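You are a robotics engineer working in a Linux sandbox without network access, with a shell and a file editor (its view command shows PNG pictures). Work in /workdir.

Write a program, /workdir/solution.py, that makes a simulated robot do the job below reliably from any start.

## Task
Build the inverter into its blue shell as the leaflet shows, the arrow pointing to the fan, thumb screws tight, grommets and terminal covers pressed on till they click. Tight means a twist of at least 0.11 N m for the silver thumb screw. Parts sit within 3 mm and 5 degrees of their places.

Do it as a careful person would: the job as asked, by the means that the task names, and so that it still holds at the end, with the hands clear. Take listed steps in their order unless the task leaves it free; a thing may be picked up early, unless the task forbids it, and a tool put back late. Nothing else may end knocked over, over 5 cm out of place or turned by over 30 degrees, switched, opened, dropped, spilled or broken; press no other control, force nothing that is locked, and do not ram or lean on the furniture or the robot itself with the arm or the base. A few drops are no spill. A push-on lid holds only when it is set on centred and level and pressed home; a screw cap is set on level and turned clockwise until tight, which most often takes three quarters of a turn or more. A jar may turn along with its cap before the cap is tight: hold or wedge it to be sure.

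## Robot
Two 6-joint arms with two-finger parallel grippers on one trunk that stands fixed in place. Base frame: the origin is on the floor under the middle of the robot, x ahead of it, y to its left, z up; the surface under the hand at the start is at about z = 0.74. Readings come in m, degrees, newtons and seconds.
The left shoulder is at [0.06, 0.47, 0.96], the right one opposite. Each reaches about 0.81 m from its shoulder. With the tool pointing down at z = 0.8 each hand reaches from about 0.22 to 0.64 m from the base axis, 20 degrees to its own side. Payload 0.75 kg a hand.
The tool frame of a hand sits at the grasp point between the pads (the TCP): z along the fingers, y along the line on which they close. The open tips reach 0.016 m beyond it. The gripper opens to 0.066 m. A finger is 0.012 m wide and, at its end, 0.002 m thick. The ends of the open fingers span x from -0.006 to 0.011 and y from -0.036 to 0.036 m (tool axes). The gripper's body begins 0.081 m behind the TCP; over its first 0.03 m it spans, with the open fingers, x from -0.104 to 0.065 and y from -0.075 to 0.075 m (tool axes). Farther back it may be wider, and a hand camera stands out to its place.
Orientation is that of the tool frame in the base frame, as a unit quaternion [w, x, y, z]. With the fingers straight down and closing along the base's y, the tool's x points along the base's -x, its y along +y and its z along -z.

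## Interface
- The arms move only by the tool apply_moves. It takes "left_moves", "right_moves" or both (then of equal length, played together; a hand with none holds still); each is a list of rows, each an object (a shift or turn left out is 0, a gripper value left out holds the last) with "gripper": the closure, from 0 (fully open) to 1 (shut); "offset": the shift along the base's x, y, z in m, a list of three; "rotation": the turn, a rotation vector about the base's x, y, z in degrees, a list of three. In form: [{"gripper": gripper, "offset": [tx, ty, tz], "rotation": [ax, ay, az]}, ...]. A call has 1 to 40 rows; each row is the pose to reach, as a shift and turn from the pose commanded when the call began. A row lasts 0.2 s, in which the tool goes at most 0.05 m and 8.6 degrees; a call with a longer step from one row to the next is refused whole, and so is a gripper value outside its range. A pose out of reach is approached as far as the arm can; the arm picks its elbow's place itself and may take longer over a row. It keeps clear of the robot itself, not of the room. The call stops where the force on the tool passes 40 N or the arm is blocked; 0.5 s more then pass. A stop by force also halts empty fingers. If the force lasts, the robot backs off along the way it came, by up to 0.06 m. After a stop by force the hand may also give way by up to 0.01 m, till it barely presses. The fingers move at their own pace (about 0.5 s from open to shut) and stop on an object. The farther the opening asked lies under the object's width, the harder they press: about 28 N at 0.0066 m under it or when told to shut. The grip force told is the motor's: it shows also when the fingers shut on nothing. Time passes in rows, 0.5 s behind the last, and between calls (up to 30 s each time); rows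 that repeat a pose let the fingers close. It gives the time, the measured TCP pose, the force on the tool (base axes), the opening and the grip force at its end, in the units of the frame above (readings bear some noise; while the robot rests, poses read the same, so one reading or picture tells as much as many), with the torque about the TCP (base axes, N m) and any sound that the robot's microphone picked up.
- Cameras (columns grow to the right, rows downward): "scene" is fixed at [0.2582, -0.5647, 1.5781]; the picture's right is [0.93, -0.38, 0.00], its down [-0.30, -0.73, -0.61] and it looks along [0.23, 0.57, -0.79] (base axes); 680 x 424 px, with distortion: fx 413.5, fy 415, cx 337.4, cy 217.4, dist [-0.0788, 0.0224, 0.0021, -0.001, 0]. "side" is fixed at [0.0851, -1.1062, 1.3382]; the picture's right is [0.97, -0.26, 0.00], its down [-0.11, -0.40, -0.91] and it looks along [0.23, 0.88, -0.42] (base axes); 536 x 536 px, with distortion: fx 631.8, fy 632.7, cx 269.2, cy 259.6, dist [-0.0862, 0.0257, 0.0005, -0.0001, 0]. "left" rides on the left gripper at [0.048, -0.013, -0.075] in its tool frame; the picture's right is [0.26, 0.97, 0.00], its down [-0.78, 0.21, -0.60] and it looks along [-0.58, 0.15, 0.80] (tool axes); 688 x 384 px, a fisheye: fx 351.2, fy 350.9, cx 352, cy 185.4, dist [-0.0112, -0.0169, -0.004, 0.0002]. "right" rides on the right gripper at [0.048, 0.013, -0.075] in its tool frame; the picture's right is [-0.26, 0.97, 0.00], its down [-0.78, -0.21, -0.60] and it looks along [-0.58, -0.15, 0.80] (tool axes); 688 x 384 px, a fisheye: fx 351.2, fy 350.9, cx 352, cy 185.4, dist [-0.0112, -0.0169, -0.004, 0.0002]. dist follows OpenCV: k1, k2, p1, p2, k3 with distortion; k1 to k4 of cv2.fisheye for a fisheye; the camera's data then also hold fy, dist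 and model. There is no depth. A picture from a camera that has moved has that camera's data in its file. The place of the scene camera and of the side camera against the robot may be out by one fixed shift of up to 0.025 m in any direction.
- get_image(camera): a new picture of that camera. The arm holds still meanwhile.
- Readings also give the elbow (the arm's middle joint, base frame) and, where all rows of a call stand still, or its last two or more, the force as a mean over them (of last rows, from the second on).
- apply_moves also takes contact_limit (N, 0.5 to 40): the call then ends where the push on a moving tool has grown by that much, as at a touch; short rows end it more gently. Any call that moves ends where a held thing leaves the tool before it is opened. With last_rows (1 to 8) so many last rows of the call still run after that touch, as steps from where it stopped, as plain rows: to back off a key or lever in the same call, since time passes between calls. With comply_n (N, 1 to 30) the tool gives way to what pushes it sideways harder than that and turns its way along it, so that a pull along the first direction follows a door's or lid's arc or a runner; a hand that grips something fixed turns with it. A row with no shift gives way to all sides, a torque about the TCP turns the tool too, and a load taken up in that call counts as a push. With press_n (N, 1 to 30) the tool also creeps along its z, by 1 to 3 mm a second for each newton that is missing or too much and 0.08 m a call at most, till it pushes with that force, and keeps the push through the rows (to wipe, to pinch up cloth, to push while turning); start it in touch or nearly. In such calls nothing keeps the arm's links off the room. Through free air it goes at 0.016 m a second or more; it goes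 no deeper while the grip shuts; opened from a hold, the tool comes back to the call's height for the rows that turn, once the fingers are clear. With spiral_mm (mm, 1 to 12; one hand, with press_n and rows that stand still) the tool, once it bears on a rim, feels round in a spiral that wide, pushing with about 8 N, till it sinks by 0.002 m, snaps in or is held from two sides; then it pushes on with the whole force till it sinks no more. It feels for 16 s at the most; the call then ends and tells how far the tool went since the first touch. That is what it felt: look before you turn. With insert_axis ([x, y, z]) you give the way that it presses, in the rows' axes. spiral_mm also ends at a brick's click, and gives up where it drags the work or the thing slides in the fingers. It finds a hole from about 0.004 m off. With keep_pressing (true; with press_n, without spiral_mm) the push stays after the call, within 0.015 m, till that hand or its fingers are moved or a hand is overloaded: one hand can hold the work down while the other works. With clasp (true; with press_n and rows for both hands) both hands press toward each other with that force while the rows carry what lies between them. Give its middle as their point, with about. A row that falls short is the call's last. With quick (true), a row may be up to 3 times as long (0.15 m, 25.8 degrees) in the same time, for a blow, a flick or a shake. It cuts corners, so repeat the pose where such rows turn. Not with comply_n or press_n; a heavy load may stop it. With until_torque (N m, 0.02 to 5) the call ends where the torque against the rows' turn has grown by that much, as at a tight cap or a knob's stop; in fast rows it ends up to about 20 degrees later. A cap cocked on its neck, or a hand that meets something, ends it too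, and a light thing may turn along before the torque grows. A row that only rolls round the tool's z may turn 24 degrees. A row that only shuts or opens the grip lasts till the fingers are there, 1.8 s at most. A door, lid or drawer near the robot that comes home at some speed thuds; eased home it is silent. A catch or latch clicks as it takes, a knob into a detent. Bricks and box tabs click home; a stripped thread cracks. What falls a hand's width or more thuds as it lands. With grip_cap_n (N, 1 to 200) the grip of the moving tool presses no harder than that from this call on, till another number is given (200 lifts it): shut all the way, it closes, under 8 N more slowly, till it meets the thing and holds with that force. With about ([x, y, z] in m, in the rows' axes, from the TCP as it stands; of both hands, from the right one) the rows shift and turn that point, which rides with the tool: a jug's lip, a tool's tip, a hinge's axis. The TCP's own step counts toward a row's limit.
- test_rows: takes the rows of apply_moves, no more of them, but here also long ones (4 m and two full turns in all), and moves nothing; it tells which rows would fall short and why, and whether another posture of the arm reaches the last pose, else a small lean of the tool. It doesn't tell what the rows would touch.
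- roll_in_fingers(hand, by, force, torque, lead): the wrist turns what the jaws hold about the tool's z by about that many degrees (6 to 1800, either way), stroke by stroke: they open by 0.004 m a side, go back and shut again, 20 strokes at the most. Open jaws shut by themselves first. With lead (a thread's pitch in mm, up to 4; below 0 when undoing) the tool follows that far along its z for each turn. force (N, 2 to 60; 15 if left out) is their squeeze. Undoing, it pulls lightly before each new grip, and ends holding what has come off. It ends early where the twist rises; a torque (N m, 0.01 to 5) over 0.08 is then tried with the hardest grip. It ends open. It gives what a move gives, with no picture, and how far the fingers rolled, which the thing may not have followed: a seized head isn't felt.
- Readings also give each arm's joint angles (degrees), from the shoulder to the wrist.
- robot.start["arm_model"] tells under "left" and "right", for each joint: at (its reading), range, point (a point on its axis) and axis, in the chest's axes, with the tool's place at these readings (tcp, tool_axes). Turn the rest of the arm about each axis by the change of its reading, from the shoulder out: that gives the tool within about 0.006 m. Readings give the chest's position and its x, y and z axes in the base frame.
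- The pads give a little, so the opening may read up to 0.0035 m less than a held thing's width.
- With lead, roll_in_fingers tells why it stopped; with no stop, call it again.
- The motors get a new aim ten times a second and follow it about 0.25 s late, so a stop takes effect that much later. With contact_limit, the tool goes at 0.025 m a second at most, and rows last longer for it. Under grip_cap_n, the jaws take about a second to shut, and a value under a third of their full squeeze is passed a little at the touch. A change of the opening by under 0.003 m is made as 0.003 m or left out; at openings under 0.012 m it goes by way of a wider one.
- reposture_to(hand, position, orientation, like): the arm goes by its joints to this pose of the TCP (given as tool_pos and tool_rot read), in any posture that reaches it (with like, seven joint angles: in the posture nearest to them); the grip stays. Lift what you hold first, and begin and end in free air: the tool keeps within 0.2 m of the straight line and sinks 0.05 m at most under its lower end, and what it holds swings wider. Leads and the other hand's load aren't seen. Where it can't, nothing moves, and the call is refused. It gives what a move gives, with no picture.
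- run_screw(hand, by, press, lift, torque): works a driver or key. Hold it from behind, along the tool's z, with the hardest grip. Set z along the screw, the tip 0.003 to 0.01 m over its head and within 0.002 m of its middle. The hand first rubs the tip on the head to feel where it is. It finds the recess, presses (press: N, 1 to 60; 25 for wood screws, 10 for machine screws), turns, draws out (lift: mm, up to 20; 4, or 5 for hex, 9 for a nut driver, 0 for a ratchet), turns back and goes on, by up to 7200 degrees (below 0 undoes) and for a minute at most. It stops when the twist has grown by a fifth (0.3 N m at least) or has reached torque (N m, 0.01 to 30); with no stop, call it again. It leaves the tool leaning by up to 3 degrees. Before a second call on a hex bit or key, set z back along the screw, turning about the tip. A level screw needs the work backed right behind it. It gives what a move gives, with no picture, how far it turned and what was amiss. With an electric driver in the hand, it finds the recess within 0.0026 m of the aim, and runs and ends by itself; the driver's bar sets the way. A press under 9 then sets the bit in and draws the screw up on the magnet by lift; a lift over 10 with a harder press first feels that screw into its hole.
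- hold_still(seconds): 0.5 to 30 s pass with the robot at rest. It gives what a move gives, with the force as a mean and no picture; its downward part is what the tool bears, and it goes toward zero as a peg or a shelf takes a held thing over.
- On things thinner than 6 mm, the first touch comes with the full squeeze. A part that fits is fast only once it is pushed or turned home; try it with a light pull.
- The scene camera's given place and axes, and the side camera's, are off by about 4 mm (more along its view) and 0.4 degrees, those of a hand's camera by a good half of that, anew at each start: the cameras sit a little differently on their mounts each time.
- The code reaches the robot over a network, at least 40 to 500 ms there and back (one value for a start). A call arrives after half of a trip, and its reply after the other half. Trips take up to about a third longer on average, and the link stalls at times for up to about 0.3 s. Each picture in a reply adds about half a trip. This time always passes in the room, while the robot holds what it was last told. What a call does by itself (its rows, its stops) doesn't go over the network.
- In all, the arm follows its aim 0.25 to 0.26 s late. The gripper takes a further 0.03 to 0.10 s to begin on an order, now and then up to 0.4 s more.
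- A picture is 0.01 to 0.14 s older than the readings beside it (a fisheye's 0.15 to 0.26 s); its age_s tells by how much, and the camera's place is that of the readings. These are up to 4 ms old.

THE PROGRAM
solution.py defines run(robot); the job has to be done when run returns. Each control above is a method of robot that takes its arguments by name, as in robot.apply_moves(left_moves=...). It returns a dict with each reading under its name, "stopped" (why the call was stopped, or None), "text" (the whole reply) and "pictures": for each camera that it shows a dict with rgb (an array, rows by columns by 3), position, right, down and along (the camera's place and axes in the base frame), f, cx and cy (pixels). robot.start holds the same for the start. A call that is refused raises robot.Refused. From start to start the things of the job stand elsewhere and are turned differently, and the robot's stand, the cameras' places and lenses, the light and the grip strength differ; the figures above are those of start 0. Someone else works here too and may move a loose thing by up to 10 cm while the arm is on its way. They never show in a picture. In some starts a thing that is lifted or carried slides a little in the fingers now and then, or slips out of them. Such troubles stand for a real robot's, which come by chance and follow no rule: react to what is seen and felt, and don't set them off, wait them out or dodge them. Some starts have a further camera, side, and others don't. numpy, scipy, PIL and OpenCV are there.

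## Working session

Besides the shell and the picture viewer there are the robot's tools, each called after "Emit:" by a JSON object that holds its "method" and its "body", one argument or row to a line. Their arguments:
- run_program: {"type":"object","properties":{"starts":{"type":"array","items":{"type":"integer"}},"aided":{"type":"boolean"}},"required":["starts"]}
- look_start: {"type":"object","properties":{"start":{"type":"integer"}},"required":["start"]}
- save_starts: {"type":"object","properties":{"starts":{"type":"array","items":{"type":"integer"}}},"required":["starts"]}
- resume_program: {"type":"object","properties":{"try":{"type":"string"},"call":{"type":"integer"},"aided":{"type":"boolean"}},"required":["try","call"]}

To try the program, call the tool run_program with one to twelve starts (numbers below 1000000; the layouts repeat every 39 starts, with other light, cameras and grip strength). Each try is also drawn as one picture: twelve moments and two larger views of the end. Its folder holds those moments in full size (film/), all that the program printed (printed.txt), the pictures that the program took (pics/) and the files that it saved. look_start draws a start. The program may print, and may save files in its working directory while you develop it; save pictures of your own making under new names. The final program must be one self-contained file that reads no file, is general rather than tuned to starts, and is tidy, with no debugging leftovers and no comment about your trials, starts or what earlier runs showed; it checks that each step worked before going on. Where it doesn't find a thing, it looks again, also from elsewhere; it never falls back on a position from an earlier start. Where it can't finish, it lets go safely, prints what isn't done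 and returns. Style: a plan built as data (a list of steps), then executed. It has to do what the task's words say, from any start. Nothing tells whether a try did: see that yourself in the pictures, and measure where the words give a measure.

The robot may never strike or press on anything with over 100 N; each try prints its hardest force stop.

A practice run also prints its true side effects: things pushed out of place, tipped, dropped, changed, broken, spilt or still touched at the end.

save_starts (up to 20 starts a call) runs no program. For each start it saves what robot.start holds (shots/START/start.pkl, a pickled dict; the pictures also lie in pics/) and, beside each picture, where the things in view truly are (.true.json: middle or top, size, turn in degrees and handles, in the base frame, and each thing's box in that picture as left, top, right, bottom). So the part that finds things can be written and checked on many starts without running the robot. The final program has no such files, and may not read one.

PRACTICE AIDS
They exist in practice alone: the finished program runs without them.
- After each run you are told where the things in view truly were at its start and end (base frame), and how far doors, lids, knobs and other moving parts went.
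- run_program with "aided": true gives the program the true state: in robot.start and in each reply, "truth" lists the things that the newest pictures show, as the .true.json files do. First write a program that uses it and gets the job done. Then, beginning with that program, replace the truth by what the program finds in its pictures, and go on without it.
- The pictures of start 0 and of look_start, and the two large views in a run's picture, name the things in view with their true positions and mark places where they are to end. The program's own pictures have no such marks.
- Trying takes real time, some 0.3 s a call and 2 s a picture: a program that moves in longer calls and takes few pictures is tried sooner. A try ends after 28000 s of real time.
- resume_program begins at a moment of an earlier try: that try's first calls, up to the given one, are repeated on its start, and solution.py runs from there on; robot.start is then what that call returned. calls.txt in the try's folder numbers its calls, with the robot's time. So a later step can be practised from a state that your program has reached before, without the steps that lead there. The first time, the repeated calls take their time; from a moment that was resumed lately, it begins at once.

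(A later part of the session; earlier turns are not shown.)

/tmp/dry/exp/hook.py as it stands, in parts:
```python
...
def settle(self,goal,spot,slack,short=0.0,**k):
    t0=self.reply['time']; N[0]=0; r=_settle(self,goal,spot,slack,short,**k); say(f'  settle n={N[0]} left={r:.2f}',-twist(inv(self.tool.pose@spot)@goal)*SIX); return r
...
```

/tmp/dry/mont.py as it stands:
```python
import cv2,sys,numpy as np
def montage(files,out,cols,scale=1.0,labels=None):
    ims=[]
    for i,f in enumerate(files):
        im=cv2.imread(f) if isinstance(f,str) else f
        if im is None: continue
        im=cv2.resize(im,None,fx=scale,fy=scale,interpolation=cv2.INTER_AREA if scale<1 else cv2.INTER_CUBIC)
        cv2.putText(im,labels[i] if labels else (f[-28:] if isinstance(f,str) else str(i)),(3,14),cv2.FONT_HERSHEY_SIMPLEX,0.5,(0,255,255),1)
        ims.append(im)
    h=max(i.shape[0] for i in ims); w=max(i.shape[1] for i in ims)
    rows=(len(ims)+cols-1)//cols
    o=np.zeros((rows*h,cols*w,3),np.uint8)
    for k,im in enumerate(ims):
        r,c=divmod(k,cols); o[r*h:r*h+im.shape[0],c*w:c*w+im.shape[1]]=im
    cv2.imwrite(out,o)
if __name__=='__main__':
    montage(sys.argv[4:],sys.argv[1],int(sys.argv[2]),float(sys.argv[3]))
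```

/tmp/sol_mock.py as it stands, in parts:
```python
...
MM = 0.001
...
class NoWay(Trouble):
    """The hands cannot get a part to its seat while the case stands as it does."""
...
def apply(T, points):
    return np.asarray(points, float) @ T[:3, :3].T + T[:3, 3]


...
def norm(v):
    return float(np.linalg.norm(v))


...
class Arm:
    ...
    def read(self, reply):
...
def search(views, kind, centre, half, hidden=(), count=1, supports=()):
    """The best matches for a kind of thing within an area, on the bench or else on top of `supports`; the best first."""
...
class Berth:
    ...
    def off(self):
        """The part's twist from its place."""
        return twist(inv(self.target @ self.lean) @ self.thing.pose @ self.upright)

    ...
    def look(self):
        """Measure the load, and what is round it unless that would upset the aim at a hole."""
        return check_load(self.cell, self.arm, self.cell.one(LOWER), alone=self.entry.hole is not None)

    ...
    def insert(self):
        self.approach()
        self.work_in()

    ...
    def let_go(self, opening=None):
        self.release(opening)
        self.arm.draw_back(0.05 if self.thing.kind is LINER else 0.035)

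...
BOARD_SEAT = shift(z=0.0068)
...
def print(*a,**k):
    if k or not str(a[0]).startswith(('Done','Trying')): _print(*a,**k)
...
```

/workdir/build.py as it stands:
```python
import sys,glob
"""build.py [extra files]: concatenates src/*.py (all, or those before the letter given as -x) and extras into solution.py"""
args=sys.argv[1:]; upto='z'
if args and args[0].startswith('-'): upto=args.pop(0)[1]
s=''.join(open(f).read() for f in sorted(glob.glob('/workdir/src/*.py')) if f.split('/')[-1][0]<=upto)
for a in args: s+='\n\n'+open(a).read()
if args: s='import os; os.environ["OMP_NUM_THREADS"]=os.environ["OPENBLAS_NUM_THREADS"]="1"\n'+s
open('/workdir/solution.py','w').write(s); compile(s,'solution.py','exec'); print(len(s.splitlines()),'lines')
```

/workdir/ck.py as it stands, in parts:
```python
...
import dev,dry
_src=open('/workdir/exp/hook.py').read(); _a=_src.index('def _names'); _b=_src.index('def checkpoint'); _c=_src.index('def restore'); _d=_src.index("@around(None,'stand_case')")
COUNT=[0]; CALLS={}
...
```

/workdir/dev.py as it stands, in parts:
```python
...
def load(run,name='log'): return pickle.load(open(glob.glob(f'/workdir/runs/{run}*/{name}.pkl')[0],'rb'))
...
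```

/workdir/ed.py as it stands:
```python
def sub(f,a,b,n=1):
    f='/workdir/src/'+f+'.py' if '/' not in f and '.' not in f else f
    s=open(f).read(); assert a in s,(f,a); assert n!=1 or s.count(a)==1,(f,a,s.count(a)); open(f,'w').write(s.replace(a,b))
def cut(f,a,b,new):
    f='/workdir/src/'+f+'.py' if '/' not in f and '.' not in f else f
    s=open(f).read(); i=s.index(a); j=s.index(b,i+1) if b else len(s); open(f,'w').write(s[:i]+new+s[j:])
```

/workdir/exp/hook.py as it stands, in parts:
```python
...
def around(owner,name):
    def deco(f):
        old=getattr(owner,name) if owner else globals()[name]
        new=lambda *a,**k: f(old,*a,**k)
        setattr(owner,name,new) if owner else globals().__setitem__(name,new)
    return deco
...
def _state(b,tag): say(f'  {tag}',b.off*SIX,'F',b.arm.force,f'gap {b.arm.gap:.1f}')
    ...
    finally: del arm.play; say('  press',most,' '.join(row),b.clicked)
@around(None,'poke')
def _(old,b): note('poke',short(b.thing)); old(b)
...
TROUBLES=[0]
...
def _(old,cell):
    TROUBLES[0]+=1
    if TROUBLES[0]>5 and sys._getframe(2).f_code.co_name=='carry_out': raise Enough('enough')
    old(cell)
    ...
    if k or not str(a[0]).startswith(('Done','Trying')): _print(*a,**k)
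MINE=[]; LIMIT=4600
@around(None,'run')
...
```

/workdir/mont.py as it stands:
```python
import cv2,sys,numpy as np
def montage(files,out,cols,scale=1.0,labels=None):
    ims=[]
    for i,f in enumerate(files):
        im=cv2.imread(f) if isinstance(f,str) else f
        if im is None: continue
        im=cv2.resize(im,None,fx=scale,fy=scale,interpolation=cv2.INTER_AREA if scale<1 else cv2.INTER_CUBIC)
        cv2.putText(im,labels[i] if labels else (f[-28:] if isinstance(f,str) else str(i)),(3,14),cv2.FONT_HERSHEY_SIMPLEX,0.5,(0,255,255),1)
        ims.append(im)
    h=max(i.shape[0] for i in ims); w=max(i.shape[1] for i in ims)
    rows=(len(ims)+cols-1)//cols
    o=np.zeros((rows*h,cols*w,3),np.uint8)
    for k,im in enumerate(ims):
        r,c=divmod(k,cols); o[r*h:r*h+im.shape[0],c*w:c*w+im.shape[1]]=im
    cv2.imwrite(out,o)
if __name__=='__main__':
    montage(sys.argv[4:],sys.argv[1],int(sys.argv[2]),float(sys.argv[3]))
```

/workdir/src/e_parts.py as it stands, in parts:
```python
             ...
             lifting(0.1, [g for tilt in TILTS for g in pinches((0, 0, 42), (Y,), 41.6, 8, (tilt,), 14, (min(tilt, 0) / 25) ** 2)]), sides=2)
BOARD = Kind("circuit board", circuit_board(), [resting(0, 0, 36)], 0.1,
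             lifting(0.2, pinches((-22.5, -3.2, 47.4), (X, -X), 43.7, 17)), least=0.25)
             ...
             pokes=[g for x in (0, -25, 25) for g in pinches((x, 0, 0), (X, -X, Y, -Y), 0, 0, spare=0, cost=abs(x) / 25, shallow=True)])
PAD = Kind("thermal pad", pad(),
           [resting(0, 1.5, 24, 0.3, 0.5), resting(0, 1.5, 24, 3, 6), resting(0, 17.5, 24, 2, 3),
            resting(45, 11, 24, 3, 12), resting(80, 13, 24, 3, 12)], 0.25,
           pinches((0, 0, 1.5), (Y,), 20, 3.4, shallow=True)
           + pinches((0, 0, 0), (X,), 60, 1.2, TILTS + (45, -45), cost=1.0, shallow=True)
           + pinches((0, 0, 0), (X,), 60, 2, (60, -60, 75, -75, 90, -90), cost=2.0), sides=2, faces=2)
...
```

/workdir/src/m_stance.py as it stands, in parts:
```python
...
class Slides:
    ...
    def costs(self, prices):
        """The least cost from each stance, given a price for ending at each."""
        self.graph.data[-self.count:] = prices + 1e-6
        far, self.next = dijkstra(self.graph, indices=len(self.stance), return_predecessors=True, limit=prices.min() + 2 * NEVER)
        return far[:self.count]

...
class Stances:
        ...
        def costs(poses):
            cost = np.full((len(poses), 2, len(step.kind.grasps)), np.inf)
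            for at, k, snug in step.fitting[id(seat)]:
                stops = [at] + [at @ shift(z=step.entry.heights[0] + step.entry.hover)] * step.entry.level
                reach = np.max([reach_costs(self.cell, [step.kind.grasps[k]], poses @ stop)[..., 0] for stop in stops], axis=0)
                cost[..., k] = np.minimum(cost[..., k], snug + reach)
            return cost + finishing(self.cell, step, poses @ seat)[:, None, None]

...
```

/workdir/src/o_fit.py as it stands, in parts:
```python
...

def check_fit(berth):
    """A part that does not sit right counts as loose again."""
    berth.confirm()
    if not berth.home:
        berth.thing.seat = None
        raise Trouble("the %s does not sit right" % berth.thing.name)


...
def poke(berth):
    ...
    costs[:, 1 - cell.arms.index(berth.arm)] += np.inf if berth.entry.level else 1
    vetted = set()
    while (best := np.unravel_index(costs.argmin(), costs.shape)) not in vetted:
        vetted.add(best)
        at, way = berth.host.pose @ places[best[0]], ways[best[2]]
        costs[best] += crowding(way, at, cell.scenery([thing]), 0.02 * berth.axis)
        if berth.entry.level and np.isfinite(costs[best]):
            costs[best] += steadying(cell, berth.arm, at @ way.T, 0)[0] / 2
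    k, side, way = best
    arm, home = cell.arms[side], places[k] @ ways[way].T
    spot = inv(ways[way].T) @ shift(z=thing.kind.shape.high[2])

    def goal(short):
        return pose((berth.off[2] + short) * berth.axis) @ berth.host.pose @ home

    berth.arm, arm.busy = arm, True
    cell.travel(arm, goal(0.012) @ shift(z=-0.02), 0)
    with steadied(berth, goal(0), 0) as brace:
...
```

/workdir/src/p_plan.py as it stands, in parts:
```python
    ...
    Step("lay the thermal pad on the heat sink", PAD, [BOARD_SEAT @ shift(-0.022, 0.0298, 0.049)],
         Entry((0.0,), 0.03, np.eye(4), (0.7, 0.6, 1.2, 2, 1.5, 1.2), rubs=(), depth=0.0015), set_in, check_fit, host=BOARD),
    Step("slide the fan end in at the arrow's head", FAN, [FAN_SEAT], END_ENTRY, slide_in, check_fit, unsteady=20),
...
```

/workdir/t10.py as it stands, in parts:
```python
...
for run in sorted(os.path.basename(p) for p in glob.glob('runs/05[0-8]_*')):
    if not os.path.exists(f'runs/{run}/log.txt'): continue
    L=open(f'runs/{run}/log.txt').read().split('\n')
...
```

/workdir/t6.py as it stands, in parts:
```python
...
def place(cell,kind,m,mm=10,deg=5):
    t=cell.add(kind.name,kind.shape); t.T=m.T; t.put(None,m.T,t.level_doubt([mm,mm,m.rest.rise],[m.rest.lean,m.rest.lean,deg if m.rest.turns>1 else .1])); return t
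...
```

```bash
cd /workdir && cat > t12.py <<'E'
from dev import *
import re
for run in sorted(glob.glob('runs/058_*')+glob.glob('runs/053_*')):
    L=open(run+'/log.txt').read()
    if 'STEP thermal pad' not in L or 'FINAL pad' not in L: continue
    m=re.search(r'CHECKPOINT (\d+)',L[L.index('STEP outlet end'):]) if 'STEP outlet end' in L else None
    if not m: continue
    d=pickle.load(open(f'{run}/ck{int(m[1]):04d}.pkl','rb')); k0=len(d['frames'])-len(d['things']); names=[t[0] for t in d['things']]
    B=d['frames'][k0+names.index('circuit board')][0]; P=d['frames'][k0+names.index('thermal pad')][0]
    sink=(-.022,.0298,.049)
    print(run[5:],'board',(B[:2,3]*1e3).round(1),'at sink',((apply(B,sink)-apply(BOARD_SEAT,sink))[:2]*1e3).round(1),'pad/board',((P[:3,3]-sink)[:2]*1e3).round(1),'pad/case',(((B@P)[:3,3]-apply(BOARD_SEAT,sink))[:2]*1e3).round(1),re.search(r'FINAL pad TRUEOFF(.*?\])',L)[1],re.search(r'FINAL board TRUEOFF(.*?\])',L)[1])
E
python t12.py; grep -o '"tol[^,]*\|"goal[^}]*' -r shots/0/*.json shots/0/pics/*.true.json 2>/dev/null | head -5
```

```text
053_start172 board [ 0.7 -0.3] at sink [ 0.7 -2. ] pad/board [0.2 0.3] pad/case [ 0.9 -1.7] [ 2.  -2.8  5.8] [-0.6 -1.9  2.3]
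053_start174 board [ 0.1 -0.6] at sink [ 0.4 -0.4] pad/board [2.8 0.1] pad/case [ 3.2 -0.3] [0.6 1.3 1.8] [0.3 1.  0.3]
053_start175 board [-0.2 -0.4] at sink [-0.5  2. ] pad/board [ 0.2 -0.2] pad/case [-0.2  1.9] [0.3 1.8 1.8] [-0.9  1.8  2.3]
053_start176 board [ 0.5 -0.3] at sink [ 0.5 -0.1] pad/board [-0.6  0.3] pad/case [-0.1  0.3] [-1.7 -0.1  1.8] [-1.   0.3  0.3]
053_start178 board [0.  0.3] at sink [0.  0.5] pad/board [ 0.2 -0.8] pad/case [ 0.2 -0.3] [ 0.6 -0.7  1.8] [0.  0.  0.3]
053_start180 board [0.7 0.4] at sink [0.6 0.3] pad/board [-0.3 -0.7] pad/case [ 0.3 -0.4] [ 0.5 -1.2  1.8] [0.  0.  0.3]
053_start186 board [ 0.4 -0.4] at sink [ 0.6 -0.1] pad/board [0.9 1.5] pad/case [1.5 1.3] [1.2 0.1 1.8] [-0.3 -1.   0.3]
053_start188 board [ 0.  -0.4] at sink [ 0.  -0.1] pad/board [-0.2 -1. ] pad/case [-0.1 -1.1] [ 0.2 -1.7  1.8] [-1.   0.2  0.3]
053_start189 board [ 0.  -0.4] at sink [-0.  -0.3] pad/board [353.6 243.4] pad/case [353.1 244.8] [ 0.6 -1.3  1.8] [0.  0.  0.3]
053_start191 board [-0.6 -0.3] at sink [-0.6 -0.3] pad/board [-2.1  1.8] pad/case [-2.7  1.6] [-0.3 -1.4  1.8] [-0.9  1.1  0.3]
053_start194 board [-0.4 -0.6] at sink [-0.4 -0.4] pad/board [1.6 2.1] pad/case [1.2 1.7] [0.6 1.4 1.8] [-1.   0.1  0.3]
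058_start235 board [-0.7 -0.8] at sink [-0.8 -0.4] pad/board [-1.  -0.9] pad/case [-1.8 -1.2] [-0.9 -0.9  1.8] [0.  0.  0.3]
058_start238 board [-0.6 -0.5] at sink [-0.5 -0.3] pad/board [-0.5 -1.5] pad/case [-1.  -1.8] [-2.  -2.2  1.8] [-1.2 -0.7  0.3]
058_start239 board [-0.2 -0.1] at sink [-0.2  0.1] pad/board [-1.6 -0. ] pad/case [-1.8  0.1] [-2.8 -1.   1.8] [0.  0.  0.3]
058_start241 board [0.3 0.6] at sink [0.3 0.5] pad/board [ 0.7 -1. ] pad/case [ 1.1 -0.5] [ 0.9 -0.8  1.8] [0.  0.  0.3]
058_start244 board [0.7 0. ] at sink [ 0.5 -0. ] pad/board [-0.7 -1. ] pad/case [-0.2 -1. ] [-0.5 -0.6  1.8] [0.  0.  0.3]
058_start248 board [-0.4  0. ] at sink [-0.1  0.4] pad/board [1.3 1.4] pad/case [1.3 1.7] [2.3 0.1 1.8] [0.5 0.9 0.3]
058_start251 board [-0.6 -0.4] at sink [-0.5 -0.4] pad/board [0.3 1.5] pad/case [-0.2  1.1] [0.7 2.4 1.8] [0.1 1.  0.3]
058_start254 board [ 0.3 -0.1] at sink [ 0.4 -0. ] pad/board [-0.4 -0.3] pad/case [-0.  -0.3] [-1.1 -0.3  1.8] [-1.  -0.1  0.3]
058_start257 board [ 0.2 -0.2] at sink [ 0.3 -0.1] pad/board [0.1 0.8] pad/case [0.4 0.6] [ 0.1 -0.1  1.8] [ 1.  -0.2  0.3]
058_start259 board [ 0.2 -0.4] at sink [ 0.1 -0.3] pad/board [ 0.2 -1.1] pad/case [ 0.3 -1.4] [ 1.1 -1.3  1.8] [ 1.  -0.2  0.3]
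058_start263 board [ 0.8 -0.5] at sink [ 0.7 -0.3] pad/board [-0.3 -0.1] pad/case [ 0.4 -0.4] [ 0.4 -0.9  1.8] [ 1.  -0.1  0.3]
058_start271 board [ 0.5 -0.5] at sink [ 0.5 -0.4] pad/board [-0.5  0.8] pad/case [-0.1  0.3] [-0.9  0.8  1.8] [0.  0.  0.3]
```

```bash
cd /workdir && python - <<'E'
from ed import *
sub('src/o_fit.py','''def check_fit(berth):''','''def lay_pad(berth):
    """Nothing guides the pad, so it is trued just over its place."""
    berth.insert()
    for allowed in (0.5, 0.7, 0.9):
        if norm(berth.off[:2]) > allowed * MM:
            berth.arm.settle(berth.goal(0.0007) @ berth.lead, berth.lead, (0.35, 0.35, 0.8, 2, 1.5, 1), tries=6)
            berth.look()
    berth.let_go()


def check_fit(berth):''')
sub('src/p_plan.py','depth=0.0015), set_in, check_fit, host=BOARD','depth=0.0015), lay_pad, check_fit, host=BOARD')
sub('src/o_fit.py','''    k, side, way = best
''','''    if np.isinf(costs[best]):
        raise NoWay("no hand can press on the %s" % thing.name)
    k, side, way = best
''')
sub('exp/hook.py',"if TROUBLES[0]>5 and","if TROUBLES[0]>50 and")
sub('exp/hook.py',"LIMIT=4600","LIMIT=6000")
sub('exp/hook.py',"@around(None,'poke')","""@around(Berth,'release')
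def _(old,self,*a):
    if self.thing.kind is PAD: _state(self,'release')
    old(self,*a)
@around(None,'poke')""")
E
python build.py exp/hook.py && cat mk.sh && time ./mk.sh 17 3 2>&1 | tail -20; cat src/m_stance.py
```

```text
3496 lines
#!/bin/bash
# mk.sh starts...
cd /workdir; cp solution.py /tmp/sol_mock.py
echo "$@" | tr ' ' '\n' | xargs -P2 -I{} bash -c 'export MD=/tmp/mock{}; rm -rf $MD; r=$(timeout 600 python mock.py {} ${RATE:-0} 2>&1 | tail -3 | tr "\n" " "); echo "$r $(grep -E "TROUBLE|Error" $MD/log.txt | cut -c12-75 | sort | uniq -c | tr -s " \n" " ")"; rm -f $MD/*.pkl'
mock 3: robot 1799 s, real 72 s   4 ('the left hand was stopped by chance',) @ play < wind < tighten 2 ('the right hand was stopped by chance',) @ play < wind < tighte 
mock 17: robot 2289 s, real 74 s   2 ('the left hand was stopped by chance',) @ play < wind < tighten 2 ('the right hand was stopped by chance',) @ play < wind < tighte 1 ('there is no way to bring the grommet',) @ fetch < carry_out < 1 ('there is no way to bring the thumb screw',) @ fetch < carry_ou 


# ---------------------------------------------------------------- choosing where the case stands

Move = namedtuple("Move", "cost sweep leg")  # sweep: the poses that the case passes through on this leg
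UPPER_SEAT = shift(z=0.03)
FIN_GRASPS = [g._replace(T=UPPER_SEAT @ g.T) for x in (0, -45, 45)
              for g in pinches((x, 0, 42), (Y, -Y), 41.6, 8, (0, 22, -22, 42, -42), 14, abs(x) / 150)]
WALL_GRASPS = [g for x, y in ((-27, -44.5), (36, 44.5), (42, 44.5))
               for g in pinches((x, y, 29.6), (Y, -Y), 3, 12, (0, 22, -22, 42, -42), cost=abs(x) / 150)]
END_GRASPS = [g for x in (0, -62, 62) for y in (-44.5, 44.5) for g in pinches((x, y, 29.6), (Y, -Y), 3, 12, (0, 25, -25, 45, -45), cost=abs(x) / 100)]
NEVER = 50.0  # the cost of what cannot be done


def levelled(T):
    return flat(T[0, 3], T[1, 3], heading(T[:3, 0]))


def free_seats(cell, step):
    return [seat for seat in step.seats if not any(t.seat is seat for t in cell.things)]


def loose(cell, kind):
    return [t for t in cell.all(kind) if t.seat is None]


def built_before(kind):
    """The shapes and poses that make up the case when the turn of a kind of part comes."""
    steps = itertools.takewhile(lambda step: step.kind is not kind, PLAN)
    return [(LOWER.shape, np.eye(4))] + [(step.kind.shape, seat) for step in steps for seat in step.seats]


def finishing(cell, step, poses):
    """What it costs to make a step's part fast in each of many poses."""
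    if step.finish is None:
        return np.zeros(len(poses))
    return np.min([reach_costs(cell, [step.finish], poses @ spin) for spin in spins(np.eye(4), 3)], axis=(0, 2, 3))


def tightness(clearance):
    return np.where(clearance < 0.008, np.inf, np.maximum(0, 1 - clearance / 0.025))


def strides(A, B):
    """How much of a move it is from each of many poses on the bench to another."""
    turned = np.arccos(np.clip((A[..., :2, 0] * B[..., :2, 0]).sum(axis=-1), -1, 1))
    return np.hypot(np.linalg.norm((A - B)[..., :2, 3], axis=-1) / 0.2, turned)


class Slides:
    """The ways of dragging the case, as a graph with a node for each stance and for each grasp that is within reach there."""

    def __init__(self, poses, neighbours, cost, hindrance):
        self.count = count = len(poses)
        usable = (cost < 3.5) & np.isfinite(hindrance)[:, None]
        stance, column = np.nonzero(usable)
        self.stance, self.column = np.r_[np.arange(count), stance], np.r_[np.full(count, -1), column]
        node = count - 1 + np.cumsum(usable).reshape(usable.shape)
        (a, b), source = neighbours, len(self.stance)
        pair, k = np.nonzero(usable[a] & usable[b])
        toll = strides(poses[a], poses[b])[pair] * (1 + 0.6 * cost[a[pair], k] + 0.3 * hindrance[a[pair]])
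        edges = [(node[a[pair], k], node[b[pair], k], toll), (stance, node[usable], cost[usable] / 2),
                 (node[usable], stance, 2 + cost[usable] / 2), (np.full(count, source), np.arange(count), np.ones(count))]
        start, end, weight = map(np.concatenate, zip(*edges))
        self.graph = coo_matrix((weight + 1e-6, (start, end)), (source + 1,) * 2).tocsr()

    def costs(self, prices):
        """The least cost from each stance, given a price for ending at each."""
        self.graph.data[-self.count:] = prices + 1e-6
        far, self.next = dijkstra(self.graph, indices=len(self.stance), return_predecessors=True, limit=prices.min() + 2 * NEVER)
        return far[:self.count]

    def first_leg(self):
        """The arm and grasp, and the stances, of the first leg from the last stance under the latest prices."""
        nodes = [self.next[self.count - 1]]
        while nodes[-1] >= self.count:
            nodes.append(self.next[nodes[-1]])
        return self.column[nodes[0]], self.stance[nodes[:-1]]


class Stances:
    """The poses in which the case has room on the bench, and what the steps of the job cost in each.

    `barred` lists steps with poses of the case in which there turned out to be no way to do them.
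    """

    def __init__(self, cell):
        self.cell, self.tables, self.barred = cell, {}, []
        grid = np.arange(0.3, 0.66, 0.01), np.arange(-0.36, 0.37, 0.02), np.arange(0, 360, 15)
        poses = level_poses(*grid)
        clearance = Floor([(t.shape, t.pose) for t in cell.things if not t.kind.grasps and not t.lost] + cell.bounds).clearance(LOWER.shape, poses)
        free = np.isfinite(tightness(clearance))
        self.grid, self.tight = poses[free], tightness(clearance[free])
        index = np.where(free, np.cumsum(free) - 1, -1).reshape([len(g) for g in grid])
        index = np.pad(index, ((1, 1), (1, 1), (0, 0)), constant_values=-1)
        ways = [way for way in itertools.product((-1, 0, 1), repeat=3) if 0 < np.abs(way).sum() < 3]
        pairs = np.hstack([(index.ravel(), np.roll(index, way, (0, 1, 2)).ravel()) for way in ways])
        self.neighbours = pairs[:, (pairs >= 0).all(axis=0)]
        self.handles = {kind: [g._replace(cost=g.cost + c) for g in grasps if (c := crowding(g, np.eye(4), built_before(kind))) < 2]
                        for kind, grasps in ((BOARD, END_GRASPS), (UPPER, WALL_GRASPS), (BLACK_COVER, FIN_GRASPS))}

    def table(self, key, costs):
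        """Costs at all stances and, in a last row, where the case stands now."""
        if key not in self.tables:
            self.tables[key] = costs(self.grid)
        return np.vstack([self.tables[key], costs(self.poses[-1:])])

    def grasping(self, grasps):
        return self.table(id(grasps), lambda poses: reach_costs(self.cell, grasps, poses).reshape(len(poses), -1))

    def filling(self, step, seat):
        """What filling a seat costs at each stance, for each arm and grasp."""
        def costs(poses):
            cost = np.full((len(poses), 2, len(step.kind.grasps)), np.inf)
            for at, k, snug in step.fitting[id(seat)]:
                stops = [at] + [at @ shift(z=step.entry.heights[0] + step.entry.hover)] * step.entry.level
                reach = np.max([reach_costs(self.cell, [step.kind.grasps[k]], poses @ stop)[..., 0] for stop in stops], axis=0)
                cost[..., k] = np.minimum(cost[..., k], snug + reach)
            return cost + finishing(self.cell, step, poses @ seat)[:, None, None]

        if not step.entry.level:
            return self.table(id(seat), costs)
        holding = self.grasping(FIN_GRASPS).reshape(len(self.poses), 2, -1).min(axis=2)[:, ::-1]
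        return self.table(id(seat), costs) + (holding / 2 + thrusting(self.cell, self.poses @ seat))[..., None]

    def move(self, steps, stuck):
        """The move of the case that best serves the steps to come, or None if it had better stay.

        The steps are gone through backwards, to find what the rest of the job costs from each stance, later moves included.
        """
        cell, case, here = self.cell, self.cell.one(LOWER), len(self.grid)
        self.poses = np.vstack([self.grid, levelled(case.pose)[None]])
        near = np.flatnonzero(strides(self.grid, self.poses[here]) < 0.25)
        neighbours = np.hstack([self.neighbours, (near, np.full(len(near), here))])
        later, hindrance, handles, radius = 0, np.r_[self.tight, 0], None, np.r_[np.full(here, 0.3), 0.12]
        for step in steps[::-1]:
            parts, seats = loose(cell, step.kind), free_seats(cell, step)
            barred = sum((NEVER * (strides(self.poses, T) < radius) for failed, T in self.barred if failed is step), 0 * radius)
            for part in parts:
                if part in stuck:
                    hindrance[:-1] += np.where(under(part.middle[None], self.grid, 0.015)[:, 0], np.inf, 0)
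                    barred += NEVER * in_the_way(cell, part.middle[None], self.poses)[:, 0]
                elif part.kind.small:
                    hindrance[:-1] += 1.5 * in_the_way(cell, part.middle[None], self.grid)[:, 0]
                elif part.parent is None:
                    hindrance[:-1] += tightness(Floor([(part.shape, part.pose)]).clearance(LOWER.shape, self.grid))
            handles = self.handles.get(step.kind, handles)
            slides = Slides(self.poses, neighbours, self.grasping(handles), hindrance)
            lifts = self.grasping(LOWER.grasps).reshape(here + 1, 2, -1).min(axis=2) + (0 if step.light else np.inf)
            held = Relay(cell, parts, resting_sites(cell, parts)).holds(vetted=step is steps[0])
            costs = [np.minimum((self.filling(step, seat) + held).min(axis=(1, 2)), NEVER) for seat in seats]
            onward = {(): later}
            for left in (c for n in range(len(seats)) for c in itertools.combinations(range(len(seats)), n + 1)):
                value = np.min([costs[k] + onward[tuple(j for j in left if j != k)] for k in left], axis=0) + barred * (len(left) == 1)
                prices = value + hindrance
                landed = (prices[:, None] + lifts).min(axis=0)
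                lifted = 2 + (lifts + np.minimum(landed, landed[::-1] + 2 + lifts.sum(axis=1).min())).min(axis=1)
                dragged = slides.costs(np.minimum(prices, lifted)) + 1.5 * step.light + step.unsteady * (len(left) == len(step.seats))
                later = onward[left] = np.minimum(value, np.minimum(lifted, dragged))
        if lifted[here] < min(value[here] - 0.3, dragged[here]):
            move, dragged = self.lift(prices[:-1]), slides.costs(prices) + 1.5
            if move and move.cost < min(value[here], dragged[here] + 2):
                return move
        if dragged[here] > value[here] - 0.3:
            return None
        column, path = slides.first_leg()
        arm, k = divmod(column, len(handles))
        site = Site(self.poses[path[-1]], 0, cell.bench, None, LOWER.rests[0])
        return Move(dragged[here], self.poses[path], Leg(case, cell.arms[arm], handles[k], self.poses[here], site, site.T))

    def lift(self, prices):
        """The best way to carry the case to a stance."""
        cell, case = self.cell, self.cell.one(LOWER)
        best = np.argsort(prices + self.grasping(LOWER.grasps)[:-1].min(axis=1))[:400]
        sites = resting_sites(cell, [case])
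        goals = [Site(T, np.inf, cell.bench, FLAT_ENTRY, LOWER.rests[0]) for T in self.grid[best]]
        cost, legs = Relay(cell, [case], sites + goals).way(np.r_[np.full(len(sites), np.inf), prices[best] + 1.2])
        return Move(cost, np.array([leg.place for leg in legs]), legs[0]) if legs else None
real	1m15.070s
user	2m22.801s
sys	0m0.921s
```

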